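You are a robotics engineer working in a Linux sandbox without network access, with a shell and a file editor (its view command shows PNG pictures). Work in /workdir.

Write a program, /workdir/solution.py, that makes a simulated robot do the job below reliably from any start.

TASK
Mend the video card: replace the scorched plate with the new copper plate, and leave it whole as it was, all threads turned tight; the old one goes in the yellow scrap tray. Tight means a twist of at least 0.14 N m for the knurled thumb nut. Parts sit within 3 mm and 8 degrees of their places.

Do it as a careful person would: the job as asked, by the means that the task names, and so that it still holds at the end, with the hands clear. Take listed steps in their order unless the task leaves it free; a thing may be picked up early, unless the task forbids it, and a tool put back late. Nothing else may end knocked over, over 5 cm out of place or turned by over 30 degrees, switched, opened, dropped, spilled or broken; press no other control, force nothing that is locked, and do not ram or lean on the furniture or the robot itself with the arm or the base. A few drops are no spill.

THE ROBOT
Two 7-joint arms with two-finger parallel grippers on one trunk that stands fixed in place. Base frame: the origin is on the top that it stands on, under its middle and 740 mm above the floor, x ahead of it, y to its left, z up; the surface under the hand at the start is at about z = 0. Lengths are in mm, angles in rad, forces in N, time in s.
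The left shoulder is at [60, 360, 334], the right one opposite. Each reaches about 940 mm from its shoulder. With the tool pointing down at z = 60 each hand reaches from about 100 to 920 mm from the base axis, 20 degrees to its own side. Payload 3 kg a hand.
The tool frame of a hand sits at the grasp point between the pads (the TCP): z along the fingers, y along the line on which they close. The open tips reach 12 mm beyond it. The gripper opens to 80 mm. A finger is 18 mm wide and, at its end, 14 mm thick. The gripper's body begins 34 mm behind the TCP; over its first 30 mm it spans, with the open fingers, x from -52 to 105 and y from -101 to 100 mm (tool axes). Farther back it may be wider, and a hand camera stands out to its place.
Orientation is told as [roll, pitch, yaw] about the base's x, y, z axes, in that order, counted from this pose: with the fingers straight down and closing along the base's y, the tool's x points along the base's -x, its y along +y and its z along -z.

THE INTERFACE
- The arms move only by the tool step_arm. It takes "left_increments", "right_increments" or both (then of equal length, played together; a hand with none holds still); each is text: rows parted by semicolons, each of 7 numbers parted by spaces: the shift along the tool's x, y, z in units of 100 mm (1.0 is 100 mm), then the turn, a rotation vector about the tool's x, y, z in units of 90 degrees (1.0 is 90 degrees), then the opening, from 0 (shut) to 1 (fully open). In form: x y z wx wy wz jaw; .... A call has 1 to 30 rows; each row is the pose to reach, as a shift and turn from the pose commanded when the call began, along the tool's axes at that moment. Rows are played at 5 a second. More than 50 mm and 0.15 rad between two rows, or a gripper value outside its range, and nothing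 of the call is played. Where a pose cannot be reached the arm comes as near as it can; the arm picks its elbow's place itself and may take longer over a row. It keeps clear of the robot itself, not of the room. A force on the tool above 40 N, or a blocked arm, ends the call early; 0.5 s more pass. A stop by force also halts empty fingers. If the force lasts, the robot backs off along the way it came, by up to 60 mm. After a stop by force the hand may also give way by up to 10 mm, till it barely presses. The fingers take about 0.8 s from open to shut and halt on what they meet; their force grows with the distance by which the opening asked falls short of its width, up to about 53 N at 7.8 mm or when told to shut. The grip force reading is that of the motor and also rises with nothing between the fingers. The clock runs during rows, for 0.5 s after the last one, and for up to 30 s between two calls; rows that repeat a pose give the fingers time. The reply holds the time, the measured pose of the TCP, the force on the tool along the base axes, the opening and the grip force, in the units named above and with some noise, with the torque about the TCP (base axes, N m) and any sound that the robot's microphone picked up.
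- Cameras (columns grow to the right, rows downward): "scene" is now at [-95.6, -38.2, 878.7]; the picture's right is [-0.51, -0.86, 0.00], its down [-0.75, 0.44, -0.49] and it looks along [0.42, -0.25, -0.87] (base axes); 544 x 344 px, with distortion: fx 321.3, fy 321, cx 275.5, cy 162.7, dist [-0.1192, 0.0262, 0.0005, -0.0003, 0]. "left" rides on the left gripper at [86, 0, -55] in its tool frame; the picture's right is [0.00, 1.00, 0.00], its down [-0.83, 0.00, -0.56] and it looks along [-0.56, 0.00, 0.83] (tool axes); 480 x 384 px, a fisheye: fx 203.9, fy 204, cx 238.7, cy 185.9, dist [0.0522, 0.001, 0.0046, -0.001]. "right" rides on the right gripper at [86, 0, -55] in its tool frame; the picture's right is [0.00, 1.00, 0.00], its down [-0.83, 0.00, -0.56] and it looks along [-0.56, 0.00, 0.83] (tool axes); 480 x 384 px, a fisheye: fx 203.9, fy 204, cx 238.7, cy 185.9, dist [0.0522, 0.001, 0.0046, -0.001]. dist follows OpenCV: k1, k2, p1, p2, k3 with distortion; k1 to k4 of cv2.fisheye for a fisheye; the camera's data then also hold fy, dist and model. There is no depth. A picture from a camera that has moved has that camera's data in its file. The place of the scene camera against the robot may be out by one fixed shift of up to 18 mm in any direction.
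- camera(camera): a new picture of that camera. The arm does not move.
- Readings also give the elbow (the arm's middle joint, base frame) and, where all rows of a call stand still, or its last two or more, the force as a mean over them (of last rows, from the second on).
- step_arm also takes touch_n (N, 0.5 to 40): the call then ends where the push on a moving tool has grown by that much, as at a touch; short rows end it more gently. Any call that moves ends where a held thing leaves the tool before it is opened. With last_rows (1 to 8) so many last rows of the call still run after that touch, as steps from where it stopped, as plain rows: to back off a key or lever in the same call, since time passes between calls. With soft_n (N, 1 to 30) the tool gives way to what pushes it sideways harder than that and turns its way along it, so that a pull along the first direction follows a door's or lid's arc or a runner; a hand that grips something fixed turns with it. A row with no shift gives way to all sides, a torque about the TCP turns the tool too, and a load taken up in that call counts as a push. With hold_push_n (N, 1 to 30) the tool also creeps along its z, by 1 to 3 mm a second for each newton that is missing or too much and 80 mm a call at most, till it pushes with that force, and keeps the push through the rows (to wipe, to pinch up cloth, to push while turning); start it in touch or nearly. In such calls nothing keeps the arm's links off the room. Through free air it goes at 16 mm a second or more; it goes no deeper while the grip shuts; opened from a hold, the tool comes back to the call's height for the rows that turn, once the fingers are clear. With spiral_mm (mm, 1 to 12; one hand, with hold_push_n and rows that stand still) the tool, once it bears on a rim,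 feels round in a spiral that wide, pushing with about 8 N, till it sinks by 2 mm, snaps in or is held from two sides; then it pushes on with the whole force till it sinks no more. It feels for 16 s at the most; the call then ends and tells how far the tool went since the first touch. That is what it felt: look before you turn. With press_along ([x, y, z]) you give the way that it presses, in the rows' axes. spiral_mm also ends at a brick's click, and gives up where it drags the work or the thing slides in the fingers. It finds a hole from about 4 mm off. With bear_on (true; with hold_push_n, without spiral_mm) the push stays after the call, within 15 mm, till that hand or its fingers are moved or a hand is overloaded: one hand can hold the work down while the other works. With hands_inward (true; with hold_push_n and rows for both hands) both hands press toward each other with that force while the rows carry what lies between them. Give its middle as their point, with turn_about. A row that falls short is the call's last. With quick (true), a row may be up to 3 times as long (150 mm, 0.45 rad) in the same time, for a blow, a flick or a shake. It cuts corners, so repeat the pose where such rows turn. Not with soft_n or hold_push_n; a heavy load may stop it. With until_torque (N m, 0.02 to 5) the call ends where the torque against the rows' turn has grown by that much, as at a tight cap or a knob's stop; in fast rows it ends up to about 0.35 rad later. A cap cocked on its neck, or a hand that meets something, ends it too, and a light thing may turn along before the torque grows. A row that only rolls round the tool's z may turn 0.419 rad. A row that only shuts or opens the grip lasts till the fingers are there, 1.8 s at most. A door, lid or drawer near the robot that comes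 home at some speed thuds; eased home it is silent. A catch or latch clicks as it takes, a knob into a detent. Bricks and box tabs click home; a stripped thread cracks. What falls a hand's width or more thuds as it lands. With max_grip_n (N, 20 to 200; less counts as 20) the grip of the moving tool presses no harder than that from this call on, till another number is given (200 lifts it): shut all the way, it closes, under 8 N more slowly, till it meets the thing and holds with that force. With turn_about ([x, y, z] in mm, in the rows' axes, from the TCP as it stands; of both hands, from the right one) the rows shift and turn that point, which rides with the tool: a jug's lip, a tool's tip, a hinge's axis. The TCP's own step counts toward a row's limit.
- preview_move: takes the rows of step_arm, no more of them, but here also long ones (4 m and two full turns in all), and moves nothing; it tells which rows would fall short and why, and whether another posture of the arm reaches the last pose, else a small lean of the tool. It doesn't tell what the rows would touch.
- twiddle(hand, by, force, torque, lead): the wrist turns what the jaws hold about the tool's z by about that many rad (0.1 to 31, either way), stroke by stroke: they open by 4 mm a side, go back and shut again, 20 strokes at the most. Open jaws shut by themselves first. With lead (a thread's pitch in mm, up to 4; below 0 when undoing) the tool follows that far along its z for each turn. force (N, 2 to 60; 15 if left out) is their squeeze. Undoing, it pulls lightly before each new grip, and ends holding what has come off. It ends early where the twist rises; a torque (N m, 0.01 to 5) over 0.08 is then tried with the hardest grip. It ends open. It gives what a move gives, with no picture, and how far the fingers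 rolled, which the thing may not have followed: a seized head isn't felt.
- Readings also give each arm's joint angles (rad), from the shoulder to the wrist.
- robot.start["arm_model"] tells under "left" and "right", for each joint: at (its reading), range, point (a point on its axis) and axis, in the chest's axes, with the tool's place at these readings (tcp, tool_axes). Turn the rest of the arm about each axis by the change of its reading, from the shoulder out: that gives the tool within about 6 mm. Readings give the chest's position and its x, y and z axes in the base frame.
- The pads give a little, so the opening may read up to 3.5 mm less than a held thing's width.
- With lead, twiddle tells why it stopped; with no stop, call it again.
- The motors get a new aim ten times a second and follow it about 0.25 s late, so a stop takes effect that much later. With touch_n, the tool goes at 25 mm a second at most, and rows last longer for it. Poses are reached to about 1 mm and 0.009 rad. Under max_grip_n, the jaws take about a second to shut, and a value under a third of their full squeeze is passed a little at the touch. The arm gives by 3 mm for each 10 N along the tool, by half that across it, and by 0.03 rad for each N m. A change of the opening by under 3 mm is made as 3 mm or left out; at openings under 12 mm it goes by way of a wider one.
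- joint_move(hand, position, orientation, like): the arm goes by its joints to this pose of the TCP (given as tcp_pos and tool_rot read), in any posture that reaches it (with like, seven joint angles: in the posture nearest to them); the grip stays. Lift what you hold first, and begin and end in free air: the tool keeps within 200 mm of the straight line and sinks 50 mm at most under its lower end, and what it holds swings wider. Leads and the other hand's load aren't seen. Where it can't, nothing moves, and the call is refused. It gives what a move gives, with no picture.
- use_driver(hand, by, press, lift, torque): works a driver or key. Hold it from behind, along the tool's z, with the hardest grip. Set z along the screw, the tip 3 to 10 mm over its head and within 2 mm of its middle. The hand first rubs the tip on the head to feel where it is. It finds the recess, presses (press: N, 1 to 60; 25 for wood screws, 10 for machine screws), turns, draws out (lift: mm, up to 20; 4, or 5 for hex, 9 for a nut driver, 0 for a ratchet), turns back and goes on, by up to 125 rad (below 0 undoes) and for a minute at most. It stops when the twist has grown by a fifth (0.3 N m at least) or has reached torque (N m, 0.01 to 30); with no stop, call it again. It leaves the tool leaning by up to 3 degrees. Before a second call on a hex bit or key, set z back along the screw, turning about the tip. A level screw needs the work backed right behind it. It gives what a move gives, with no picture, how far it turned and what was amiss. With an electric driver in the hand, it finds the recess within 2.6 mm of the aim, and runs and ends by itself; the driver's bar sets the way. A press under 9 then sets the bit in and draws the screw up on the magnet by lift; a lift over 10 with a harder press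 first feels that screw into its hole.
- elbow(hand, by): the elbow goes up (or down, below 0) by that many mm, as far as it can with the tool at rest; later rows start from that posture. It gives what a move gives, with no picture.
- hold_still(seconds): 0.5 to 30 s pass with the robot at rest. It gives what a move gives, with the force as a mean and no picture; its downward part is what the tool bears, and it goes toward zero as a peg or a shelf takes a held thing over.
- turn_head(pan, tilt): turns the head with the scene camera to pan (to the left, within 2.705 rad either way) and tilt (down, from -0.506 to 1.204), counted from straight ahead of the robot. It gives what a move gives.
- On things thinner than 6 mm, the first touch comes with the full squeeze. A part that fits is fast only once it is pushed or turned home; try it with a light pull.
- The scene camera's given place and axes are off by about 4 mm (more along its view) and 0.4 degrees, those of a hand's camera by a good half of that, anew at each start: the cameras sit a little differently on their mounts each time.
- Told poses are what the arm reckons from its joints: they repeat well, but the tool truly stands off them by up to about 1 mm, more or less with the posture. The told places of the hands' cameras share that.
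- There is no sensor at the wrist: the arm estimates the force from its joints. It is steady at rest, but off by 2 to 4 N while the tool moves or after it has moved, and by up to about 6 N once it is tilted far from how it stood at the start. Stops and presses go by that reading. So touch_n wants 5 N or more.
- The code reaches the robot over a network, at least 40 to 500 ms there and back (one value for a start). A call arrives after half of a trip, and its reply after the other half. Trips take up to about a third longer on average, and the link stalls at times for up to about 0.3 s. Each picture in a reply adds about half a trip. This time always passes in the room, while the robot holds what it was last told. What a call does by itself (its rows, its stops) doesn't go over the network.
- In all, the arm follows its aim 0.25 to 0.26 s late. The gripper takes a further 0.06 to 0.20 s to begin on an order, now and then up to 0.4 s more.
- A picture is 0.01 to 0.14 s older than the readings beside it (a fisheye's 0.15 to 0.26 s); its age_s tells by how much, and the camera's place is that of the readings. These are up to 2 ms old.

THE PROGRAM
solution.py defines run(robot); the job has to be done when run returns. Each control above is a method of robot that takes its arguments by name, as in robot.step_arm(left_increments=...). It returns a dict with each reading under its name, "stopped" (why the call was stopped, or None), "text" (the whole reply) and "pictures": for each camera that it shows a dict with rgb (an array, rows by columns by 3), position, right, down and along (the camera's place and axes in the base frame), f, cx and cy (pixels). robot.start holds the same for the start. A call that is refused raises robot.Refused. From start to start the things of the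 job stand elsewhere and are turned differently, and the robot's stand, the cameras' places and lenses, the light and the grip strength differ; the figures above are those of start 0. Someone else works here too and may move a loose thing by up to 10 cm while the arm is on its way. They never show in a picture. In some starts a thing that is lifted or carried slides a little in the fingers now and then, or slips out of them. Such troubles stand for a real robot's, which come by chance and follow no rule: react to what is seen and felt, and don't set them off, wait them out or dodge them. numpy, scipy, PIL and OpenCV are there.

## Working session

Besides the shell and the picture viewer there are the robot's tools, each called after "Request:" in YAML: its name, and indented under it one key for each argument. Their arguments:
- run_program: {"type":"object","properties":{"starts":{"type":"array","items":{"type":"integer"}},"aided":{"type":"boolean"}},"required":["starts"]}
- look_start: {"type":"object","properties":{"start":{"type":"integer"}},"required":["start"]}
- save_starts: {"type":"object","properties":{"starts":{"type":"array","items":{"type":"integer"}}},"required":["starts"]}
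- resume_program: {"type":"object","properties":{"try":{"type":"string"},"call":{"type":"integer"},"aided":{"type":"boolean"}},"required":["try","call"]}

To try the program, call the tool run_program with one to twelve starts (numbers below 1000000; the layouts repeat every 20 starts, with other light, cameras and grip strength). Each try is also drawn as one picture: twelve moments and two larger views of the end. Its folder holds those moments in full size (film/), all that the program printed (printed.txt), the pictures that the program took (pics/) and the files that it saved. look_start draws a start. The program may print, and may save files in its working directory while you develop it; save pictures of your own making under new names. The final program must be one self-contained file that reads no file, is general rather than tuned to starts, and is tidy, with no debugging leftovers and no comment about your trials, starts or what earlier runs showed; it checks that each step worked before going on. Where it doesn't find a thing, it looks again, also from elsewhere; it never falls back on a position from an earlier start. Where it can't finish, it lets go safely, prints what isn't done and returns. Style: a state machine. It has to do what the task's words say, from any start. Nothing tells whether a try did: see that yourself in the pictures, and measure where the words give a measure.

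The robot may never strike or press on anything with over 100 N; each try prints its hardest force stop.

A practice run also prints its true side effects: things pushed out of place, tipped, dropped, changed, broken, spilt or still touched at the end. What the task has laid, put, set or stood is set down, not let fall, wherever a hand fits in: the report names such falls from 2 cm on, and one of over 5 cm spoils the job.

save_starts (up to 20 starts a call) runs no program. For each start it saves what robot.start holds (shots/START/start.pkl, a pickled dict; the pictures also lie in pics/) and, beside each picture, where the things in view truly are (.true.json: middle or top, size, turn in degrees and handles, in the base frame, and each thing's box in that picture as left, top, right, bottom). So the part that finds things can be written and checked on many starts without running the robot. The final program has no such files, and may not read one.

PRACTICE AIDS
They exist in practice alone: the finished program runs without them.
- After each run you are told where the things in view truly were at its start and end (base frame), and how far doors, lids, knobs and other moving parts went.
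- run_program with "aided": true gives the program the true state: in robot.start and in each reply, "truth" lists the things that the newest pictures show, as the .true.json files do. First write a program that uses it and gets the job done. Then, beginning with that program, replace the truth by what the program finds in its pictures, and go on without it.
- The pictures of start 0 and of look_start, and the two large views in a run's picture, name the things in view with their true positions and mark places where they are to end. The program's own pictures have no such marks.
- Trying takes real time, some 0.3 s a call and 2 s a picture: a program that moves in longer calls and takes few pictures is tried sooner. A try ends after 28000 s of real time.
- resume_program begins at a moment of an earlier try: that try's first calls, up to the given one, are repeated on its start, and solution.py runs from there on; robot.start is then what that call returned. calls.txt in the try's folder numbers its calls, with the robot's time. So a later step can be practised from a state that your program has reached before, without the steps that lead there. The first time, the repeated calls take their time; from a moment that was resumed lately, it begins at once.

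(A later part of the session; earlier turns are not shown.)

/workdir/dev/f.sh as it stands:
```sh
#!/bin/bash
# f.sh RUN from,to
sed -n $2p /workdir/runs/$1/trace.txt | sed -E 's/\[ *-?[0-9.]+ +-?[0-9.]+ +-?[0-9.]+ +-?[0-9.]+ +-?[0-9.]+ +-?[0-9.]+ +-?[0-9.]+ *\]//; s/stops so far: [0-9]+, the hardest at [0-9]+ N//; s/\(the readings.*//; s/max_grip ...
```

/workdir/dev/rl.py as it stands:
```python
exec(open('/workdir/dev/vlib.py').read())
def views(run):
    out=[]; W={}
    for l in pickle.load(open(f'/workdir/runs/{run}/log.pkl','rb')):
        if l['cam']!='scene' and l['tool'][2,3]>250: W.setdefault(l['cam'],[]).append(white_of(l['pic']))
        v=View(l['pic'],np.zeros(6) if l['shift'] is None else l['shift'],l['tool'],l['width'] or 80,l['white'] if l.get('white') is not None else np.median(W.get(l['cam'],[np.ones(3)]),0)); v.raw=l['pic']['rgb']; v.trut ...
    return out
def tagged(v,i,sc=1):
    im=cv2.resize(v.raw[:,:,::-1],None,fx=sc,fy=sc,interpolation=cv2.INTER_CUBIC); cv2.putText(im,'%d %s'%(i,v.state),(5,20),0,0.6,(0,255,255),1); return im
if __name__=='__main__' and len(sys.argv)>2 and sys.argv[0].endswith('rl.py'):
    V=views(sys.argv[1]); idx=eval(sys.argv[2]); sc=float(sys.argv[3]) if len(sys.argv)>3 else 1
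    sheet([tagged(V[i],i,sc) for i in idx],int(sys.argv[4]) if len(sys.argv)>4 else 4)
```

```bash
cd /workdir && dev/f.sh 040_start106 85,997 210 | grep -v "^ fit" ; dev/f.sh 040_start106 1359,2497 210 | grep -v "^ fit" | grep -v joint_move | grep -v "rows3 \[.* w 80"
```

```text
== PARK_NUT first nut left t148
 plans 180 2.5s slack 9.0
 plans 98 2.0s slack 9.0
 plans 12 0.9s slack 5.3
 #73 t156 l rows11 [191.0, 76.2, 88.3] [-0.002, -0.004, 2.883] F [1.2, -3.9, -0.5] Mz 0.08 w 0.0 stopped in row 5 (left hand): the held thing left the tool; the commanded pose is now the measured one
PRINT Trouble at "take the thumb nuts off": the first nut slipped out of the fingers.
== RECOVER first nut left t156
 #74 t157 l rows3 [190.9, 76.5, 88.3] [0.0, -0.002, 2.883] F [2.0, -3.5, -0.8] Mz 0.04 w 28.1 
 #75 t158 l rows2 [190.7, 75.7, 115.1] [0.0, -0.002, 2.883] F [3.4, -4.2, -0.3] Mz 0.03 w 28.1 
 plans 72 0.0s slack 17.0
 #76 t161 l joint_move [255.1, -7.2, 173.4] [-0.503, 0.164, 0.73] F [1.9, -0.3, -3.5] Mz -0.08 w 28.1 dev 0.03 
 #77 t164 l joint_move [218.0, -30.1, 199.3] [-0.017, -0.537, -1.447] F [1.4, -2.4, -2.6] Mz 0.03 w 28.1 dev 0.01 
 #78 t167 l joint_move [190.9, 76.6, 150.8] [0.002, -0.003, 2.884] F [2.7, -1.1, -2.1] Mz 0.12 w 28.1 dev 0.07 
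 #80 t168 l rows3 [190.9, 76.4, 150.7] [0.002, -0.003, 2.885] F [2.7, -1.1, -2.2] Mz 0.12 w 79.9 
 #81 picture 11 nut [319.0, 255.0, 64.0] y-135.0 t0; nut [123.0, 197.0, 10.0] y9.0 t69
 #82 t170 l joint_move [211.2, 79.3, 164.0] [0.056, -0.061, 3.005] F [3.0, -1.7, -3.6] Mz -0.03 w 79.9 dev 0.02 
 #83 t173 l joint_move [190.7, 76.6, 150.0] [-0.004, -0.003, -2.049] F [4.5, -2.6, -1.1] Mz 0.1 w 79.9 dev 0.03 
 #84 t174 l rows3 [190.7, 76.7, 150.0] [-0.004, -0.003, -2.052] F [4.6, -2.6, -1.1] Mz 0.11 w 79.9 
 #85 picture 12 nut [319.0, 255.0, 64.0] y-135.0 t0; nut [123.0, 197.0, 10.0] y9.0 t69
 #86 t175 l joint_move [211.2, 79.1, 162.5] [-0.056, -0.068, -1.925] F [1.9, -1.5, -2.8] Mz 0.03 w 79.9 dev 0.03 
 #87 t178 l joint_move [190.8, 76.9, 150.2] [-0.005, 0.005, -0.696] F [2.4, -1.9, -1.6] Mz 0.13 w 79.9 dev 0.04 
 #88 t179 l rows3 [190.8, 76.8, 150.2] [-0.005, 0.005, -0.698] F [2.4, -1.9, -1.7] Mz 0.14 w 79.9 
 #89 picture 13 nut [319.0, 255.0, 64.0] y-135.0 t0; nut [123.0, 197.0, 10.0] y9.0 t69
 #90 t181 l joint_move [212.5, 81.6, 162.2] [-0.077, 0.04, -0.574] F [2.4, -1.7, -2.3] Mz 0.1 w 79.9 dev 0.01 
 #91 t183 l joint_move [190.5, 76.9, 150.3] [0.0, 0.007, 0.651] F [3.4, -2.3, -3.6] Mz 0.0 w 79.9 dev 0.01 
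 #92 t184 l rows3 [190.5, 77.0, 150.3] [0.0, 0.007, 0.649] F [3.3, -2.2, -3.6] Mz 0.0 w 79.9 
 #93 picture 14 nut [319.0, 255.0, 64.0] y-135.0 t0; nut [123.0, 197.0, 10.0] y9.0 t69
 plans 72 0.0s slack 55.3
 #94 t213 l joint_move [199.6, 61.2, 230.6] [0.003, 0.015, 0.648] F [4.3, -3.1, -2.9] Mz 0.04 w 79.9 dev 0.01 
 #95 t215 l joint_move [190.9, 76.3, 325.6] [-0.002, 0.002, 0.647] F [3.4, -3.4, -0.5] Mz 0.01 w 79.9 dev 0.01 
 #97 t216 l rows3 [191.0, 76.4, 325.4] [0.0, 0.002, 0.647] F [3.3, -3.2, -0.6] Mz 0.0 w 79.9 
 #98 picture 15 nut [319.0, 255.0, 64.0] y-135.0 t0; nut [123.0, 197.0, 10.0] y9.0 t69
 #99 t219 l joint_move [191.0, 76.4, 324.6] [-0.002, 0.003, -0.701] F [4.2, -2.2, 0.7] Mz 0.03 w 79.9 dev 0.01 
 #100 t220 l rows3 [191.0, 76.4, 324.6] [-0.002, 0.003, -0.701] F [4.0, -2.4, 0.5] Mz 0.03 w 79.9 
 #101 picture 16 nut [319.0, 255.0, 64.0] y-135.0 t0; nut [123.0, 197.0, 10.0] y9.0 t69
 #102 t223 l joint_move [191.1, 76.6, 324.2] [-0.003, 0.005, -2.053] F [2.2, -2.6, -1.5] Mz 0.01 w 79.9 dev 0.02 
 #103 t224 l rows3 [191.1, 76.6, 324.3] [-0.003, 0.005, -2.051] F [2.1, -2.5, -1.5] Mz 0.02 w 79.9 
 #104 picture 17 nut [319.0, 255.0, 64.0] y-135.0 t0; nut [123.0, 197.0, 10.0] y9.0 t69
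 #105 t227 l joint_move [190.6, 76.2, 324.3] [-0.004, 0.0, 2.881] F [3.9, -1.7, 0.8] Mz 0.08 w 79.9 dev 0.00 
 #106 t228 l rows3 [190.6, 76.2, 324.3] [-0.004, 0.0, 2.883] F [4.0, -1.8, 0.8] Mz 0.08 w 79.9 
 #107 picture 18 nut [319.0, 255.0, 64.0] y-135.0 t0; nut [123.0, 197.0, 10.0] y9.0 t69
 plans 166 0.1s slack 6.0
 #108 t260 l joint_move [302.4, 126.5, 280.7] [-0.098, 0.139, -2.768] F [2.5, -5.2, -1.0] Mz 0.12 w 79.9 dev 0.03 
 #109 t262 l joint_move [374.6, 170.3, 219.3] [-0.009, 0.26, -2.25] F [2.6, -2.4, 0.0] Mz 0.17 w 79.9 dev 0.04 
 #110 t263 l joint_move [401.0, 192.4, 146.7] [0.131, 0.164, -1.789] F [3.2, -1.3, -1.5] Mz 0.07 w 79.9 dev 0.03 
 #111 t265 l joint_move [403.8, 132.0, 177.3] [0.305, 0.309, -2.236] F [3.7, -0.9, -2.4] Mz 0.08 w 79.9 dev 0.04 
 #112 t266 l joint_move [366.4, 76.0, 197.5] [0.354, 0.438, -2.718] F [4.2, -2.6, -1.6] Mz 0.1 w 79.9 dev 0.02 
 #113 t268 l joint_move [303.4, 53.0, 201.4] [0.272, 0.517, 3.03] F [3.6, -2.0, -1.5] Mz -0.02 w 79.9 dev 0.04 
 #114 t269 l joint_move [244.6, 76.2, 196.1] [0.089, 0.466, 2.471] F [0.8, -2.2, -0.3] Mz 0.11 w 79.9 dev 0.02 
 #115 t271 l joint_move [218.9, 137.8, 196.2] [-0.11, 0.283, 1.981] F [1.4, -3.0, -2.3] Mz 0.07 w 79.9 dev 0.03 
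 #116 t272 l joint_move [123.1, 198.1, 149.9] [0.0, 0.002, 1.885] F [3.5, -2.6, -2.1] Mz 0.05 w 79.9 dev 0.02 
 #118 t273 l rows3 [123.2, 197.9, 149.9] [0.004, 0.0, 1.885] F [2.7, -2.3, -2.2] Mz 0.03 w 79.9 
 #119 picture 19 nut [319.0, 255.0, 64.0] y-135.0 t0; nut [123.0, 197.0, 10.0] y9.0 t69
== UNDO_NUT second nut left t273
== SET_NUT first nut left t868
 #414 t870 l rows3 [318.8, 255.1, 115.4] [-0.003, 0.002, -2.622] F [3.2, -4.4, -2.3] Mz 0.03 w 31.7 
 plans 329 3.7s slack 2.3
 #419 t880 l rows7 [125.6, 187.3, 59.4] [0.0, -0.119, 2.091] F [4.1, -2.8, -0.2] Mz 0.07 w 37.6 
 #420 picture 55 nut [319.0, 255.0, 64.0] y156.0 t0; nut [123.0, 197.0, 10.0] y9.0 t69
PRINT Trouble at "put the thumb nuts back": the first nut is not where it was.
== RECOVER first nut left t880
 #421 t881 l rows4 [132.9, 168.2, 115.2] [-0.001, -0.119, 2.091] F [3.0, -2.0, -1.1] Mz 0.08 w 37.6 
 plans 219 0.1s slack 5.7
 #430 t893 l rows3 [122.6, 193.5, 150.2] [-0.002, 0.004, 2.089] F [4.4, -3.0, 0.0] Mz 0.02 w 79.9 
 #431 picture 56 nut [319.0, 255.0, 64.0] y156.0 t0; nut [123.0, 197.0, 10.0] y9.0 t69
 #442 t909 l rows3 [122.5, 193.3, 150.2] [0.009, -0.004, -1.96] F [3.2, -1.1, -0.6] Mz 0.02 w 79.9 
 #443 picture 57 nut [319.0, 255.0, 64.0] y156.0 t0; nut [123.0, 197.0, 10.0] y9.0 t69
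== SET_NUT first nut left t909
 plans 0 0.0s
 plans 0 0.0s
PRINT Trouble at "put the thumb nuts back": the arm found no way.
== RECOVER first nut left t909
 plans 145 0.1s slack 1.0
 #446 t938 l rows3 [122.5, 196.0, 150.2] [0.002, 0.002, -1.96] F [3.1, -1.4, -0.4] Mz -0.01 w 79.9 
 #447 picture 58 nut [319.0, 255.0, 64.0] y156.0 t0; nut [123.0, 197.0, 10.0] y9.0 t69
 #458 t953 l rows3 [122.8, 195.7, 150.6] [0.0, 0.002, 2.093] F [2.7, -3.5, -1.0] Mz 0.07 w 79.9 
 #459 picture 59 nut [319.0, 255.0, 64.0] y156.0 t0; nut [123.0, 197.0, 10.0] y9.0 t69
 plans 205 2.6s slack 16.5
 plans 83 1.6s slack 16.5
 plans 0 4.5s
 plans 0 0.1s
 plans 90 0.0s slack 22.4
 #479 t1013 r rows3 [258.5, 194.7, 324.9] [0.002, -0.002, -0.358] F [1.0, -1.3, 0.6] Mz -0.15 w 79.9 
 #480 picture 60 nut [319.0, 255.0, 64.0] y156.0 t0; nut [123.0, 197.0, 10.0] y9.0 t69
 #483 t1018 r rows3 [258.1, 194.3, 324.7] [-0.002, 0.0, 0.991] F [0.1, -0.9, -0.8] Mz -0.01 w 79.9 
 #484 picture 61 nut [319.0, 255.0, 64.0] y156.0 t0; nut [123.0, 197.0, 10.0] y9.0 t69
 #486 t1022 r rows3 [258.1, 194.2, 324.5] [0.002, 0.0, 2.339] F [-0.6, -2.0, -0.9] Mz -0.08 w 79.9 
 #487 picture 62 nut [319.0, 255.0, 64.0] y156.0 t0; nut [123.0, 197.0, 10.0] y9.0 t69
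 #489 t1026 r rows3 [257.6, 194.6, 324.3] [0.0, 0.002, -2.593] F [-1.4, -2.5, -0.9] Mz -0.1 w 79.9 
 #490 picture 63 nut [319.0, 255.0, 64.0] y156.0 t0; nut [123.0, 197.0, 10.0] y9.0 t69
 plans 72 0.0s slack 54.8
 #495 t1033 r rows3 [258.3, 194.9, 119.7] [0.0, 0.002, 2.69] F [-0.4, -1.2, -0.4] Mz -0.07 w 79.9 
 #496 picture 64 nut [319.0, 255.0, 64.0] y156.0 t0; nut [123.0, 197.0, 10.0] y9.0 t69
 #498 t1037 r rows3 [259.3, 194.6, 120.3] [0.0, 0.002, -2.248] F [-0.2, -0.6, -0.6] Mz -0.05 w 79.9 
 #499 picture 65 nut [319.0, 255.0, 64.0] y156.0 t0; nut [123.0, 197.0, 10.0] y9.0 t69
 #501 t1041 r rows3 [259.0, 194.3, 120.3] [0.002, -0.002, -0.895] F [0.8, -1.4, -0.8] Mz -0.12 w 79.9 
 #502 picture 66 nut [319.0, 255.0, 64.0] y156.0 t0; nut [123.0, 197.0, 10.0] y9.0 t69
 #506 t1050 r rows3 [259.3, 195.0, 120.2] [0.0, -0.002, 1.342] F [-1.0, -0.5, -0.6] Mz -0.18 w 79.9 
 #507 picture 67 nut [319.0, 255.0, 64.0] y156.0 t0; nut [123.0, 197.0, 10.0] y9.0 t69
 calibrated [ 256.51 195.39 52. -0. -0. -135.34] [-0.63 -2.61 0.46 -1.68 0.33 0.2 ]
== SET_NUT first nut right t1050
 plans 0 0.0s
 plans 0 0.0s
PRINT Trouble at "put the thumb nuts back": the arm found no way.
== RECOVER first nut right t1050
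 plans 168 0.0s slack 46.1
 #510 t1053 r rows3 [123.3, 156.7, 150.1] [0.0, -0.001, 1.341] F [0.6, -1.3, -1.5] Mz -0.16 w 79.9 
 #511 picture 68 nut [319.0, 255.0, 64.0] y156.0 t0; nut [123.0, 197.0, 10.0] y9.0 t69
 #513 t1057 r rows3 [123.5, 156.9, 150.3] [-0.002, 0.002, 2.689] F [-0.7, -0.9, -1.4] Mz -0.14 w 79.9 
 #514 picture 69 nut [319.0, 255.0, 64.0] y156.0 t0; nut [123.0, 197.0, 10.0] y9.0 t69
 #517 t1063 r rows3 [123.6, 157.3, 150.1] [0.002, 0.003, -2.241] F [1.0, -1.3, -0.9] Mz -0.02 w 79.9 
 #518 picture 70 nut [319.0, 255.0, 64.0] y156.0 t0; nut [123.0, 197.0, 10.0] y9.0 t69
 #521 t1068 r rows3 [123.8, 157.0, 150.1] [0.004, -0.002, -0.895] F [0.9, -2.9, -1.4] Mz -0.1 w 79.9 
 #522 picture 71 nut [319.0, 255.0, 64.0] y156.0 t0; nut [123.0, 197.0, 10.0] y9.0 t69
 plans 0 0.1s
 plans 23 0.1s slack 14.0
 #530 t1112 r rows5 [121.8, 192.4, 58.3] [0.138, 0.318, -0.304] F [-0.1, -2.2, -0.8] Mz -0.23 w 37.6 
 #531 picture 72 nut [319.0, 255.0, 64.0] y156.0 t0; nut [123.0, 197.0, 10.0] y9.0 t69
 #532 t1114 r rows4 [121.8, 192.2, 46.0] [0.14, 0.318, -0.293] F [0.3, -2.6, 0.9] Mz -0.17 w 31.7 
 #533 t1116 r rows11 {'touch_n': 7} [123.2, 196.0, 19.3] [0.138, 0.318, -0.295] F [-0.6, -1.7, 0.8] Mz -0.09 w 31.7 
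 #534 t1118 r rows3 {'g': 20} [123.2, 196.1, 19.5] [0.14, 0.318, -0.293] F [-0.3, -2.0, 0.6] Mz -0.11 w 18.2 
 #535 t1120 r rows3 {'g': 200} [123.2, 196.1, 19.5] [0.14, 0.318, -0.293] F [-0.5, -1.9, 0.6] Mz -0.11 w 17.5 
 #536 t1122 r rows10 {'touch_n': 14, 'g': 200} [123.2, 195.4, 61.0] [0.14, 0.318, -0.293] F [-0.4, -1.4, -2.6] Mz -0.2 w 17.5 
 #537 picture 73 nut [319.0, 255.0, 64.0] y156.0 t0; nut [122.0, 197.0, 52.0] y21.0 t69
 #538 t1124 r rows6 [123.6, 196.3, 78.2] [0.14, 0.318, -0.293] F [-1.0, -1.3, -1.1] Mz -0.28 w 17.5 
 slide inf [ -4.53 -1.81 16.16 -176.53 -35.11 0.11]
 plans 0 0.0s
 #539 t1125 r rows2 [122.0, 191.5, 114.6] [0.138, 0.318, -0.295] F [-0.8, -2.5, -1.5] Mz -0.28 w 17.5 
 plans 3 0.0s slack 17.4
== SET_NUT first nut left t1167
 plans 0 0.1s
 plans 0 0.1s
PRINT Trouble at "put the thumb nuts back": the arm found no way.
== RECOVER first nut left t1167
 plans 0 3.6s
PRINT Trouble at "put things right after a trouble": the first nut slipped out of the fingers.
== RECOVER first nut left t1167
```

```bash
cd /workdir && python3 dev/rl.py 040_start106 "[19,55,56,57,72,73]" 1.3 3; dev/f.sh 040_start106 2440,2497 250 | tail -40; dev/f.sh 040_start106 1369,1747 200 | grep "^ fit" | awk '{for(i=1;i<=NF;i++) if ($i ~ /^q/) print $i, $0}' | sort -r | head -5
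```

```text
 fit LYING_NUT 4 [ 71.49 251.88 8.64 -9.19 17.56 59.02] q0.30 moved [ 2.09 0.63 -0.54 -0.5 18.96 7.29]
 fit LYING_NUT 4 [ 71.85 251.75 8.73 -8.05 19.55 59.02] q0.30 moved [2.22 0.27 0.34 0.01 0.15 7.44]
 fit LYING_NUT 4 [ 70.03 251.82 7.48 -8.5 10.62 60.24] q0.29 moved [ 0.49 1.75 -1.99 -1.36 32.69 8.71]
 plans 0 0.1s
 plans 23 0.1s slack 14.0
 #523 t1099 r joint_move [166.1, 132.9, 136.9] [-0.091, -0.08, -1.209] F [-2.1, -1.0, -0.7] Mz 0.03 w 79.9 dev 0.02 
 #524 t1102 r joint_move [149.5, 141.4, 126.8] [-0.042, -0.122, -2.492] F [0.3, -2.2, -0.1] Mz -0.18 w 79.9 dev 0.01 
 #525 t1104 r joint_move [139.3, 149.8, 118.5] [0.078, -0.159, 2.491] F [-1.2, -0.6, -0.7] Mz -0.11 w 79.9 dev 0.02 
 #526 t1106 r joint_move [135.2, 158.4, 114.6] [0.235, -0.036, 1.19] F [-1.1, -2.0, -0.4] Mz -0.14 w 79.9 dev 0.03 
 #527 t1109 r joint_move [138.3, 166.5, 112.5] [0.195, 0.236, -0.089] F [-0.1, -1.8, -2.0] Mz -0.17 w 79.9 dev 0.06 
 #528 t1110 r joint_move [120.9, 191.5, 115.4] [0.138, 0.316, -0.304] F [1.2, -2.4, -0.6] Mz -0.08 w 79.9 dev 0.06 
 #530 t1112 r rows5 [121.8, 192.4, 58.3] [0.138, 0.318, -0.304] F [-0.1, -2.2, -0.8] Mz -0.23 w 37.6 
 #531 picture 72 nut [319.0, 255.0, 64.0] y156.0 t0; nut [123.0, 197.0, 10.0] y9.0 t69
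 fit LYING_NUT 1 [122.56 196.68 19.63 24.12 -9.14 137.51] q0.83 moved [-0.72 -0.03 -0. 0. -0. 0.39]
 #532 t1114 r rows4 [121.8, 192.2, 46.0] [0.14, 0.318, -0.293] F [0.3, -2.6, 0.9] Mz -0.17 w 31.7 
 #533 t1116 r rows11 {'touch_n': 7} [123.2, 196.0, 19.3] [0.138, 0.318, -0.295] F [-0.6, -1.7, 0.8] Mz -0.09 w 31.7 
 #534 t1118 r rows3 {'g': 20} [123.2, 196.1, 19.5] [0.14, 0.318, -0.293] F [-0.3, -2.0, 0.6] Mz -0.11 w 18.2 
 #535 t1120 r rows3 {'g': 200} [123.2, 196.1, 19.5] [0.14, 0.318, -0.293] F [-0.5, -1.9, 0.6] Mz -0.11 w 17.5 
 #536 t1122 r rows10 {'touch_n': 14, 'g': 200} [123.2, 195.4, 61.0] [0.14, 0.318, -0.293] F [-0.4, -1.4, -2.6] Mz -0.2 w 17.5 
 #537 picture 73 nut [319.0, 255.0, 64.0] y156.0 t0; nut [122.0, 197.0, 52.0] y21.0 t69
 fit LYING_NUT 1 [122.69 197.04 61.74 24.13 -9.12 137.71] q0.42 moved [ 0.73 -0.81 0.37 -0. -0.01 0.04]
 #538 t1124 r rows6 [123.6, 196.3, 78.2] [0.14, 0.318, -0.293] F [-1.0, -1.3, -1.1] Mz -0.28 w 17.5 
 slide inf [ -4.53 -1.81 16.16 -176.53 -35.11 0.11]
 plans 0 0.0s
 #539 t1125 r rows2 [122.0, 191.5, 114.6] [0.138, 0.318, -0.295] F [-0.8, -2.5, -1.5] Mz -0.28 w 17.5 
 plans 3 0.0s slack 17.4
 #540 t1157 r joint_move [371.1, 167.5, 220.7] [0.346, 0.126, -0.599] F [-0.9, -0.2, -1.2] Mz -0.04 w 17.5 dev 0.02 
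 #541 t1159 r joint_move [562.8, 45.5, 388.9] [0.604, 0.012, -0.936] F [1.1, -0.7, -1.4] Mz 0.11 w 17.5 dev 0.03 
 #542 t1161 r joint_move [655.1, -235.6, 384.9] [0.286, -0.208, -0.838] F [0.3, -0.3, -2.0] Mz -0.14 w 17.5 dev 0.12 
 #543 t1163 r joint_move [596.6, -506.3, 392.8] [0.012, -0.1, -0.676] F [-0.7, -1.8, -2.3] Mz -0.03 w 17.5 dev 0.03 
 #544 t1165 r joint_move [428.2, -690.6, 413.0] [0.011, 0.156, -0.538] F [-0.8, -1.6, -1.6] Mz -0.15 w 17.5 dev 0.05 
 #545 t1167 r joint_move [214.9, -755.6, 446.9] [0.304, 0.281, -0.356] F [0.2, -1.2, -0.7] Mz -0.19 w 17.5 dev 0.01 
== SET_NUT first nut left t1167
 plans 0 0.1s
 plans 0 0.1s
PRINT Trouble at "put the thumb nuts back": the arm found no way.
== RECOVER first nut left t1167
 plans 0 3.6s
PRINT Trouble at "put things right after a trouble": the first nut slipped out of the fingers.
== RECOVER first nut left t1167
q0.80  fit LYING_NUT 2 [123. 196.47 19.62 25.38 -7.82 135.13] q0.80 moved [-0.31 -1.52 3.48 -0.09 -0.68 -4.68]
q0.80  fit LYING_NUT 2 [122.77 196.35 19.63 24.15 -9.25 134.9 ] q0.80 moved [ -1.39 -1.28 3.17 -0.63 -20.2 -4.98]
q0.80  fit LYING_NUT 2 [122.77 196.33 19.65 24.28 -9.29 134.74] q0.80 moved [ -0.02 0.01 0.02 0.01 -20.17 -0.14]
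q0.79  fit LYING_NUT 2 [122.84 196.31 19.6 24.9 -9.52 134.77] q0.79 moved [-0.08 -0.02 -0. 0.02 -0.63 -0.02]
q0.77  fit LYING_NUT 2 [122.89 196.27 19.61 25.35 -9.76 134.84] q0.77 moved [-0.12 -0.03 0.07 0.02 19.05 0.12]
```

View /workdir/tmp/m.png

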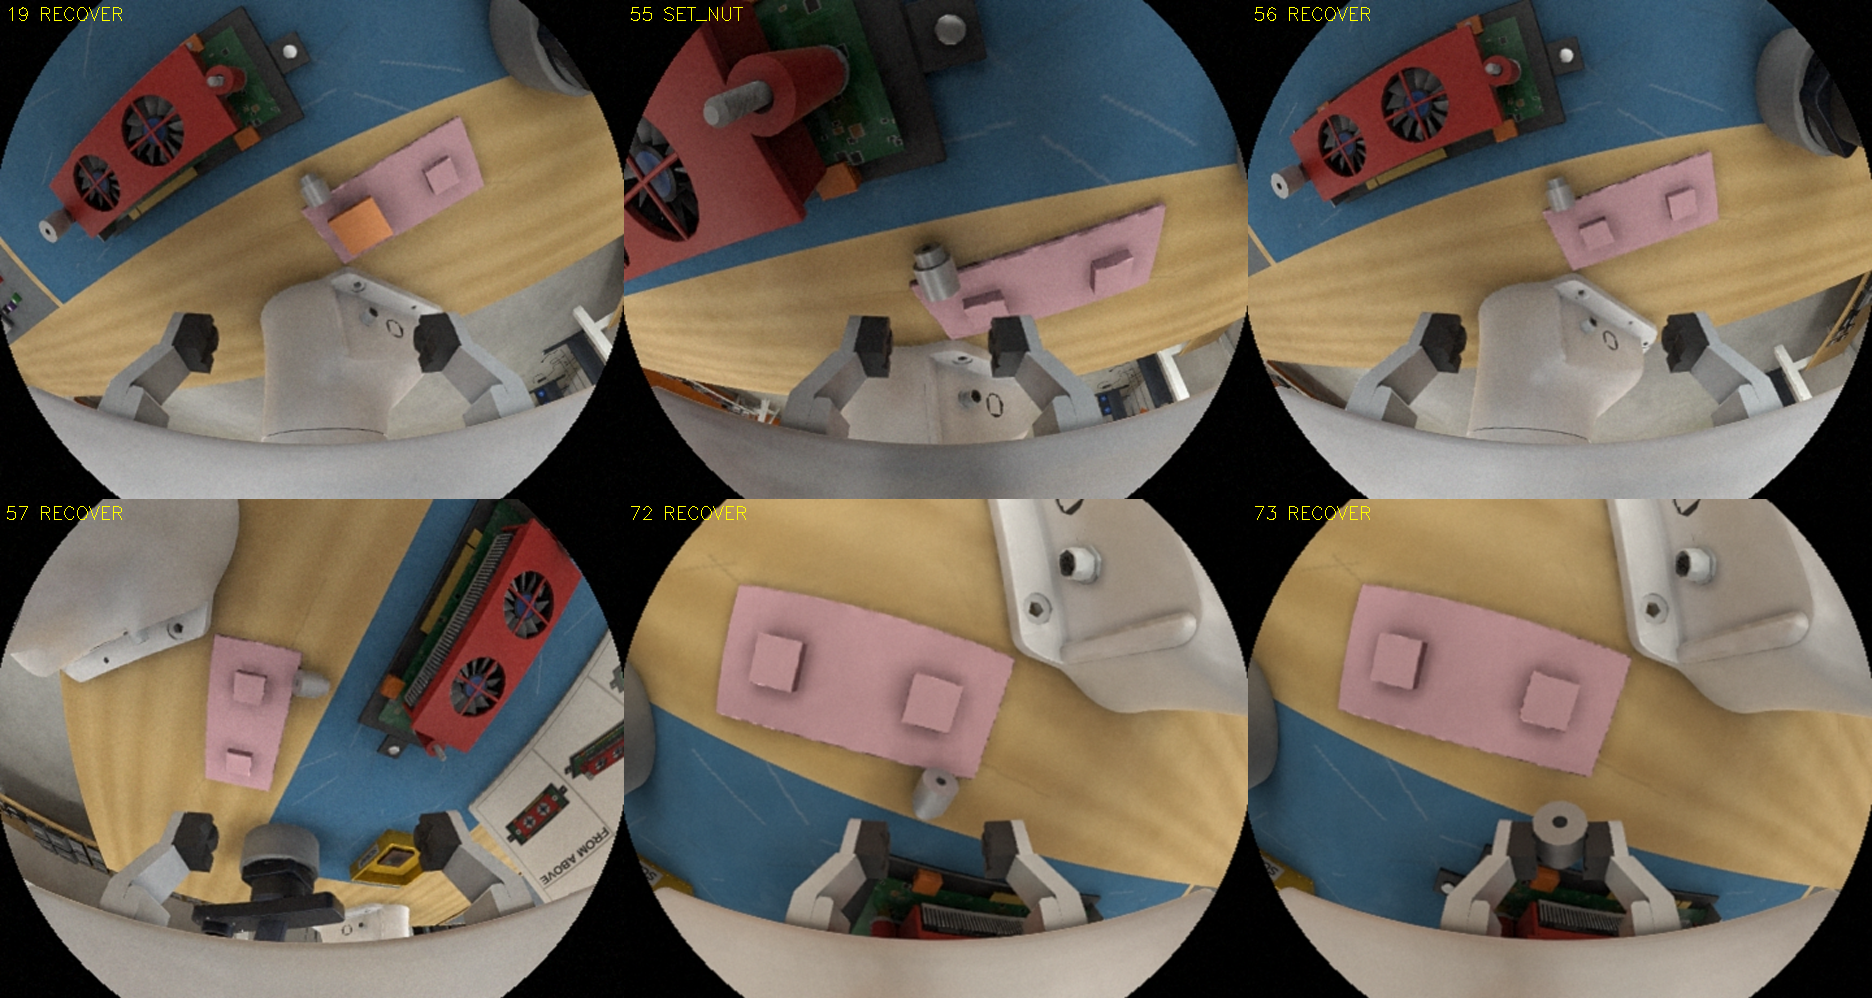

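```bash
cd /workdir && cat src/30_planner*
```

```text
# ----------------------------------------------------------------------------- keeping clear

COLUMNS = np.array([(66.0, -354.0), (66.0, 354.0)])
COLUMN_KEEP_OUT = 98.5
MAST_BAR = Box(level(-16, 0, 104), (178, 54, 18))
BASE_FEET = [Box(level(-30, y, 80), (130, 150, 80)) for y in (-360, 360)]
NEAR_BALLS, FAR_BALLS, MOVING_BALLS, HAND_BALLS = BALL_LINK <= 2, BALL_LINK >= 4, BALL_LINK >= 2, BALL_LINK == 7
SELF_PAIRS = (BALL_LINK[NEAR_BALLS, None] < 2) | (BALL_LINK[FAR_BALLS] > 4)
SELF_MARGINS = np.choose(BALL_LINK[FAR_BALLS] - 4, (32, 11, 0, 19))
SELF_GAPS = BALL_RADIUS[NEAR_BALLS, None] + BALL_RADIUS[FAR_BALLS] + SELF_MARGINS
UNSEEN_HEIGHT = 285.0
WORK_RADIUS = 550.0
TRAVEL_HEIGHT = 115.0
TRAVEL_TILT = 0.68
AMPLE_SLACK = 16.0
ROUTE_MARGINS = (15, 10, 4)
WRIST_ROOM = 206.0
COLUMN_ROOM = 235.0
JOINT_WEIGHTS = np.array([1, 1, 1, 1, 0.7, 0.7, 0.25])


def cheapest_first(options):
    return sorted(options, key=lambda option: option[0])


def distances(a, b):
    square = (a * a).sum(-1)[..., :, None] + (b * b).sum(-1)[..., None, :] - 2 * a @ np.swapaxes(b, -1, -2)
    return np.sqrt(np.maximum(square, 0))


def mast_distance(points):
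    x, y, z = np.moveaxis(points, -1, 0)
    radius = np.hypot(x, y)
    foot = np.hypot(np.maximum(radius - 50, 0), np.maximum(z - 48, 0))
    neck = np.hypot(np.maximum(radius - 40, 0), np.maximum(z - 120, 0))
    pole = np.hypot(x + 0.22 * np.maximum(z - 100, 0), y) - 28
    return np.minimum(np.minimum(foot, neck), np.minimum(pole, MAST_BAR.distance(points)))


def leaned(tool, towards, angle):
    """A tool's pose turned about its grasp point so that its back moves towards a level direction."""
    axis = np.cross((0, 0, 1), towards)
    return pose(tool[:3, 3], max(angle, 0.0) * axis / max(norm(axis), 1e-9)) @ level(*-tool[:3, 3]) @ tool


def raised(hand, tool, rise):
    """A tool's pose lifted, and righted if it lies very flat.

    It first keeps to the plane of its pads. Near the arm's own column it moves out once it is clear,
    and leans to give the wrist room.
    """
    tool = shifted(tool, *-tool[:2, 1] * tool[2, 1] / (1.01 - tool[2, 1] ** 2) * np.clip(rise, 0, 35))
    away = (tool[:3, 3] - shoulder(hand)) * (1, 1, 0)
    top = shifted(tool, *away[:2] / norm(away) * np.clip(min(rise - 35, COLUMN_ROOM - norm(away)), 0, None), rise)
    top = leaned(top, top[:3, 2], (tilt_of(top) - TRAVEL_TILT) * np.clip(rise / 35, 0, 1))
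    out = (carry(top, (0, 0, -TOOL_LENGTH)) - shoulder(hand)) * (1, 1, 0)
    return leaned(top, out, min(min(rise, top[2, 3] - 70) / 100, (WRIST_ROOM - norm(out)) / TOOL_LENGTH))


def way_up(hand, tool):
    """Poses from a tool's up to the height of travel."""
    rise = max(TRAVEL_HEIGHT - tool[2, 3], 35)
    return [raised(hand, tool, rise * share) for share in (0, 0.3, 0.62, 1)]


def unsteadiness(hand, postures, tools):
    """The cost of coming near a singular posture low over the table: there the force readings run wild."""
    low = [tool[2, 3] < TRAVEL_HEIGHT - 20 for tool in tools]
    if not any(low):
        return 0.0
    jacobians = jacobian_of(*link_frames(follow(hand, postures, tools)[:, low]))
    return 500 * np.maximum(0.055 - np.linalg.svd(jacobians, compute_uv=False)[..., -1].min(-1), 0)


@dataclasses.dataclass
class Load:
    """What a hand carries: its points in the tool's frame, the tool's pose when it is level, how far it may lean."""

    points: np.ndarray
    upright: np.ndarray
    lean: float


NO_LOAD = Load(np.zeros((0, 3)), FINGERS_DOWN, 0.75)


class Room:
    """What the arms keep clear of: the robot itself, the table and the things seen on it.

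    Away from the place of work, and everywhere until that has been seen, they stay high.
    """

    def __init__(self):
        self.work = None
        self.tall = []
        self.low = {}
        self.joints = {}
        self.load = NO_LOAD
        self.trail = {hand: np.zeros((0, 7)) for hand in SIDE}

    @contextlib.contextmanager
    def carrying(self, kind, grip):
        self.load = Load(carry(inv(grip), kind.body), pose(turn=turn_of(grip)), kind.lean)
        try:
            yield
        finally:
            self.load = NO_LOAD

    def tall_slack(self, balls, radius):
        """By how many mm balls are clear of the robot's fixed parts and the tall things, beyond the margins."""
        parts = [mast_distance(balls) - 7]
        parts += [np.maximum(norm(balls[..., :2] - column, axis=-1) - COLUMN_KEEP_OUT, balls[..., 2] - 190)
                  for column in COLUMNS]
        parts += [foot.distance(balls) - 20 for foot in BASE_FEET]
        parts += [solid.distance(balls) - 8 for solid in self.tall]
        return (np.minimum.reduce(parts) - radius).min(-1)

    def fixed_slack(self, balls, radius):
        """The same for all that doesn't move."""
        underside = balls[..., 2] - radius
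        seen = -1000.0 if self.work is None else WORK_RADIUS - norm(balls[..., :2] - self.work, axis=-1) - radius
        parts = [np.maximum(underside - UNSEEN_HEIGHT, seen), 4 * (underside - 12)]
        parts += [5 * (solid.distance(balls) - radius) for solid in self.low.values()]
        return np.minimum(np.minimum.reduce(parts).min(-1), self.tall_slack(balls, radius))

    def pieces(self, but=None):
        return [piece for name, solid in self.low.items() if name != but for piece in solid.pieces]

    def finger_room(self, hand, tool, opening, but):
        """By how many mm the open fingers miss the table and all things but one as they come down to a pose."""
        fingers = np.vstack([(FINGER + (0, opening / 2, 0)) * (1, side, 1) for side in (1, -1)])
        points = carry_each([raised(hand, tool, rise) for rise in (1, 10, 20)], fingers)
        return min(points[..., 2].min(), *(piece.distance(points).min() for piece in self.pieces(but)))

    def hand_slack(self, tools):
        return self.fixed_slack(carry_each(tools, BALL_CENTRE[HAND_BALLS]), BALL_RADIUS[HAND_BALLS])

    def slack(self, hand, joints, travelling=False):
        """By how many mm postures are clear of everything, beyond the margins."""
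        joints = np.asarray(joints, float)
        load = self.load
        balls, held = arm_shape(hand, np.nan_to_num(joints), np.vstack([load.upright[2, :3], (0, 0, 0), load.points]))
        moving, radius = balls[..., MOVING_BALLS, :], BALL_RADIUS[MOVING_BALLS]
        own = distances(balls[..., NEAR_BALLS, :], balls[..., FAR_BALLS, :]) - SELF_GAPS
        partner = arm_shape(other(hand), self.joints[other(hand)])[0]
        ends = np.sort(200 * np.minimum(joints - JOINT_LOW, JOINT_HIGH - joints) - 8, -1)
        parts = [
            ends[..., 0] if travelling else np.maximum(ends[..., 0], np.minimum(ends[..., 1] - 10, 9)),
            100 * (joints[..., 3] - 0.5),
            own[..., SELF_PAIRS].min(-1),
            ((distances(moving, partner) - BALL_RADIUS).min(-1) - radius - 25).min(-1),
            self.fixed_slack(moving, radius),
        ]
        if travelling:
            up, tcp = held[..., 0, 2] - held[..., 1, 2], held[..., 1, :]
            parts += [self.fixed_slack(held[..., 1:, :], np.r_[20.0, np.zeros(len(load.points))])]
            parts += [3 * (tcp[..., 2] - TRAVEL_HEIGHT + 12), 200 * (load.lean - np.arccos(np.clip(up, -1, 1)))]
            parts += [solid.distance(tcp) - 55 for solid in self.tall]
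        return np.where(np.isnan(joints).any(-1), -1000.0, np.minimum.reduce(parts))

    def slack_along(self, hand, postures, tools):
        return self.slack(hand, follow(hand, postures, tools)).min(-1)

    def starts_for(self, hand, tools, most=24):
        """Postures at the first of close tool poses that can follow the rest, with their least slack."""
        postures = postures_at(hand, tools[0])
        postures = postures[np.abs(postures[:, 2]) < 2.3]
        slack = self.slack(hand, postures, travelling=True)
        postures, slack = postures[slack > 0], slack[slack > 0]
        keep = np.unique(np.linspace(0, len(postures) - 1, min(most, len(postures))).astype(int))
        postures, slack = postures[keep], slack[keep]
        if len(postures) and len(tools) > 1:
            slack = np.minimum(slack, self.slack_along(hand, postures, tools[1:]))
        return postures[slack > 0], slack[slack > 0]

    def plans(self, hand, options, wanted, from_here=False):
        """The best of the (cost, path, detail) options, which come cheapest first, as (posture, path, detail)."""
        joints, found, merits, effort = self.joints[hand], [], [], 0
        least = -4.0 if from_here else 0.0
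        for cost, path, detail in options:
            better = sum(merit > AMPLE_SLACK - cost - 3 for merit in merits)
            if better >= wanted or effort > (25 if better else 60 if found else 120):
                break
            tools = densify(path, 30, 0.3)
            if self.hand_slack(tools or path).min() <= least:
                continue
            effort += 1
            if from_here:
                postures, slack = joints[None], self.slack_along(hand, [joints], tools)
            else:
                postures, slack = self.starts_for(hand, path[:1] + tools)
            if len(slack) and slack.max() > least:
                merit = np.minimum(slack, AMPLE_SLACK) + 0.02 * np.minimum(slack, 60) - cost
                merit -= unsteadiness(hand, postures, tools)
                merits.append(merit.max())
                losses = 1.5 * np.abs(postures - joints) @ JOINT_WEIGHTS - merit
                found += [(loss, (posture, path, detail)) for loss, posture in zip(losses, postures)]
        return [plan for _, plan in cheapest_first(found)]

    def can_stand(self, hand, tool):
        return self.hand_slack([tool])[0] > 0 and (self.slack(hand, postures_at(hand, tool, 0.08)) > 0).any()

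    def can_reach(self, hand, path):
        """Whether the arm can follow a path that begins at the height of travel."""
        return self.hand_slack(path).min() > 0 and len(self.starts_for(hand, path[:1] + densify(path, 30, 0.3))[0]) > 0

    def free_ones(self, hand, postures, margin):
        return postures[self.slack(hand, postures, travelling=True) > margin + 1]

    def free_between(self, hand, a, b, margin):
        span = np.abs(b - a).max()
        share = np.linspace(0, 1, 3 + int(span / 0.04))
        slack = self.slack(hand, a + share[:, None] * (b - a), travelling=True)
        near_ends = np.minimum(min(slack[0] - 2, 0) + 40 * span * share,
                               min(slack[-1] - 2, 0) + 40 * span * (1 - share))
        return (slack >= np.minimum(near_ends, margin)).all()

    def waypoints(self, hand, start, goal, seed):
        """Free postures round two ends and between them, the more and the farther out the higher the seed."""
        chance = np.random.default_rng(seed)
        ends = [tool_pose(hand, start), tool_pose(hand, goal)]
        ways = [(0, 0, 1)] + [(math.cos(yaw), math.sin(yaw), 0.3) for yaw in np.arange(8) * math.pi / 4 + seed]
        groups = [(3, follow(hand, [end], [shifted(tool, *30 * i * np.array(way)) for i in range(1, 9)])[0, 1::2])
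                  for end, tool in zip((start, goal), ends) for way in ways]
        for end in (start, goal):
            groups += [(12, end + chance.normal(0, spread, (150, 7))) for spread in (0.1, 0.25)]
        between, load = [], self.load
        for share in chance.random(80 + 80 * seed):
            position = ends[0][:3, 3] + share * (ends[1] - ends[0])[:3, 3] + chance.normal(0, 140 + 40 * seed, 3)
            position[2] = max(position[2] if load is NO_LOAD or seed else 0, TRAVEL_HEIGHT + 50 * chance.random())
            lean = chance.normal(0, (load.lean / 3, load.lean / 3, 0))
            tool = pose(position, lean) @ level(0, 0, 0, 7 * chance.random()) @ load.upright
            between.append(postures_at(hand, tool, 0.1))
        between = chance.permutation(np.concatenate(between))[:1200 + 1200 * seed]
        if tilt_of(load.upright) < load.lean / 4:
            between[:, 6] = start[6] + chance.uniform(-0.2, 1.2, len(between)) * (goal - start)[6]
            between[:, 6] += chance.normal(0, 0.4 + 0.3 * seed, len(between))
        groups.append((220 + 120 * seed, between))
        return np.concatenate([self.free_ones(hand, group, ROUTE_MARGINS[seed])[:count] for count, group in groups])

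    def remember(self, hand, postures):
        """Adds the postures of a route to the arm's trail, so that a narrow way is found again."""
        for posture in postures:
            if not (np.abs(self.trail[hand][-3:] - posture).max(-1) < 0.03).any():
                self.trail[hand] = np.vstack([self.trail[hand][-200:], posture])

    def route(self, hand, start, goal, seed=0):
        """Postures that lead from one to another by straight joint moves, or None."""
        margin = ROUTE_MARGINS[seed]
        if seed == 0 and self.free_between(hand, start, goal, margin):
            self.remember(hand, (start, goal))
            return [goal]
        trail = self.free_ones(hand, self.trail[hand], margin - 6)
        nodes = np.vstack([start, goal, trail, self.waypoints(hand, start, goal, seed)])
        length = norm((nodes[:, None] - nodes) * JOINT_WEIGHTS, axis=-1)
        cost = length + 0.3 * length ** 2 + 0.3
        steps = 2 + np.arange(len(trail) - 1)
        cost[steps, steps + 1] = cost[steps + 1, steps] = cost[steps, steps + 1] / (1 + 4 * seed)
        cost[0, 1] = 0
        free = set()
        for _ in range(600):
            before = dijkstra(cost, indices=0, return_predecessors=True)[1]
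            if before[1] < 0:
                return None
            chain = [1]
            while chain[0] != 0:
                chain.insert(0, before[chain[0]])
            edges = [edge for edge in zip(chain, chain[1:]) if edge not in free]
            for i, j in edges:
                if self.free_between(hand, nodes[i], nodes[j], margin):
                    free.add((i, j))
                else:
                    cost[i, j] = cost[j, i] = 0
            if free.issuperset(edges):
                self.remember(hand, nodes[chain])
                return list(nodes[chain[1:]])
        return None

    def height_under(self, points, margin):
        """The top of the highest low thing near each point."""
        tops = [np.where(solid.ground_distance(points) < margin, solid.top, 0.0) for solid in self.low.values()]
        return np.maximum.reduce(tops + [np.zeros(points.shape[:-1])])

    def skim(self, path, underside):
        """A path's poses, each set as low as lets points of the tool's frame pass over the things on the table."""
        tools = path[:1] + densify(path, 20, 0.2)
        points = carry_each(tools, underside)
        lifts = (np.maximum(self.height_under(points, 30) + 11, 38) - points[..., 2]).max(-1)
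        heights = np.array([tool[2, 3] for tool in tools]) + lifts
        steps = np.arange(len(tools))
        heights = (heights - 15 * np.abs(steps[:, None] - steps)).max(-1)
        return [at_height(tool, z) for tool, z in zip(tools, heights)]
```

```bash
cd /workdir && for r in runs/036_* runs/039_* runs/040_*; do grep -n "PRINT.*does not go into" $r/trace.txt | grep -v copper | while IFS=: read n rest; do echo "$r $rest"; dev/f.sh ${r#runs/} $((n-14)),$n 260 | grep -E "spiral|touch_n': 5|picture|slide"; done; done | cut -c1-260
```

```text
runs/039_start122 PRINT Trouble at "put the heat sink and the shroud back": the shroud does not go into its place.
 #315 picture 34 sink [246.0, -279.0, 30.0] y-90.0 t0; fan [246.0, -246.0, 42.0] y-90.0 t0; fan [246.0, -312.0, 42.0] y-90.0 t0; shroud [246.0, -281.0, 91.0] y-90.0 t0
 slide 1.87 [ 50.07 -0. 15.78 178.6 0. 22.44]
 #319 t731 r rows8 {'touch_n': 5.0} [246.6, -228.6, 97.7] [-0.002, 0.253, 1.566] F [1.5, 0.2, 1.2] Mz -0.13 w 57.5 | stopped in row 4 (right hand): TOUCH
 #320 t739 r rows3 {'hold_push_n': 5.0, 'spiral_mm': 3} [245.0, -227.4, 58.1] [-0.023, 0.288, 1.562] F [2.3, 0.3, 1.1] Mz -0.21 w 57.5 the right tool went since the first touch: [-1.6, 1.2, -39.6] | | stopped in row 3 (right hand): it sank and bears again, or 
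 #322 picture 35 sink [246.0, -279.0, 30.0] y-90.0 t0; fan [246.0, -246.0, 42.0] y-90.0 t0; fan [246.0, -312.0, 42.0] y-90.0 t0; shroud [245.0, -280.0, 95.0] y-90.0 t3
 slide 0.79 [ 50.07 -0. 15.78 178.6 0. 22.44]
runs/039_start122 PRINT Trouble at "put the heat sink and the shroud back": the shroud does not go into its place.
 #346 picture 39 sink [246.0, -279.0, 30.0] y-90.0 t0; fan [246.0, -246.0, 42.0] y-90.0 t0; fan [246.0, -312.0, 42.0] y-90.0 t0; shroud [247.0, -280.0, 91.0] y-90.0 t0
 slide 1.76 [ 49.76 -0. 15.7 178.6 0. 22.44]
 #349 t789 r rows8 {'touch_n': 5.0} [246.7, -228.6, 93.2] [0.005, 0.264, 1.567] F [2.0, -0.3, 2.1] Mz -0.21 w 57.5 | stopped in row 8 (right hand): TOUCH
 #350 t797 r rows3 {'hold_push_n': 5.0, 'spiral_mm': 3} [245.3, -227.7, 59.5] [-0.007, 0.285, 1.559] F [3.5, -1.2, 1.6] Mz -0.09 w 57.5 the right tool went since the first touch: [-1.4, 0.9, -34.2] | | stopped in row 3 (right hand): it sank and bears again, or
 #352 picture 40 sink [246.0, -279.0, 30.0] y-90.0 t0; fan [246.0, -246.0, 42.0] y-90.0 t0; fan [246.0, -312.0, 42.0] y-90.0 t0; shroud [245.0, -280.0, 96.0] y-90.0 t4
 slide 6.55 [ 49.92 -0. 12.98 179.02 0. 18.8 ]
runs/039_start130 PRINT Trouble at "put the thumb nuts back": the second nut does not go into its place.
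 slide 1.29 [ -0.98 0. -6.93 123.55 -123.55 -7.79]
 #322 picture 38 nut [244.0, -193.0, 88.0] y-65.0 t0; nut [305.0, -460.0, 12.0] y-75.0 t0
 slide 2.29 [ -0.98 0. -6.93 123.55 -123.55 -7.79]
 #325 t720 r rows8 {'touch_n': 5.0} [244.4, -193.1, 83.2] [0.0, -0.124, 2.622] F [0.7, -0.4, -0.5] Mz 0.08 w 19.6 | stopped in row 5 (right hand): the force on the tool passed its limit at 46 N 
 #326 t721 r rows3 {'hold_push_n': 5.0, 'spiral_mm': 3} [244.2, -193.1, 83.4] [0.0, -0.124, 2.622] F [1.7, -1.8, 2.7] Mz -0.05 w 19.6 | stopped in row 2 (right hand): the force on the tool passed its limit at 40 N 
 #328 picture 39 nut [243.0, -193.0, 88.0] y-64.0 t0; nut [305.0, -460.0, 12.0] y-75.0 t0
 slide 1.54 [ -0.98 0. -6.93 123.55 -123.55 -7.79]
runs/040_start106 PRINT Trouble at "put the heat sink and the shroud back": the heat sink does not go into its place.
 #274 t590 l rows8 {'touch_n': 5.0} [258.8, 194.5, 75.2] [0.0, 0.15, 0.787] F [1.7, -1.9, -3.1] Mz 0.11 w 57.8 
 #275 t592 l rows9 {'touch_n': 5.0} [259.2, 195.0, 47.6] [0.002, 0.15, 0.787] F [2.4, -1.4, -3.8] Mz 0.06 w 57.8 
 #276 t594 l rows9 {'touch_n': 5.0} [259.4, 194.7, 40.9] [0.0, 0.15, 0.787] F [3.7, -3.0, -3.6] Mz 0.02 w 57.8 stopped in row 7 (left hand): TOUCH
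 #277 t607 l rows3 {'hold_push_n': 5.0, 'spiral_mm': 3} [259.1, 194.3, 41.1] [-0.002, 0.155, 0.784] F [2.0, -2.5, -1.7] Mz 0.06 w 57.8 the left tool went since the first touch: [0.3, -0.1, 0.4] | stopped in row 3 (left hand): it sank and bears again, or is hel
 #279 picture 40 sink [259.0, 194.0, 84.0] y-135.0 t0; fan [282.0, 218.0, 96.0] y-135.0 t0; fan [235.0, 171.0, 96.0] y-135.0 t0; shroud [397.0, 481.0, 15.0] y-105.0 t0
 slide 2.38 [ 1.38 -0. -10.31 179.49 0. 13.49]
runs/040_start122 PRINT Trouble at "put the heat sink and the shroud back": the heat sink does not go into its place.
 #291 picture 30 sink [248.0, -280.0, 87.0] y-89.0 t0; fan [248.0, -247.0, 99.0] y-89.0 t0; fan [248.0, -313.0, 99.0] y-89.0 t0; shroud [352.0, -280.0, 15.0] y-90.0 t0
 slide 0.44 [ 37.03 0. 1.31 177.94 0. 27.17]
 #296 t656 r rows8 {'touch_n': 5.0} [247.0, -245.9, 84.3] [0.007, 0.304, 1.564] F [2.4, -0.5, -1.9] Mz -0.1 w 57.6 stopped in row 4 (right hand): TOUCH
 #297 t669 r rows3 {'hold_push_n': 5.0, 'spiral_mm': 3} [246.7, -245.5, 42.0] [0.008, 0.304, 1.564] F [-3.3, -3.1, 0.9] Mz -0.01 w 57.6 
 #299 picture 31 sink [246.0, -279.0, 87.0] y-90.0 t1; fan [246.0, -247.0, 99.0] y-90.0 t1; fan [246.0, -313.0, 99.0] y-90.0 t1; shroud [352.0, -280.0, 15.0] y-90.0 t0
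 slide 0.99 [ 37.03 0. 1.31 177.94 0. 27.17]
```

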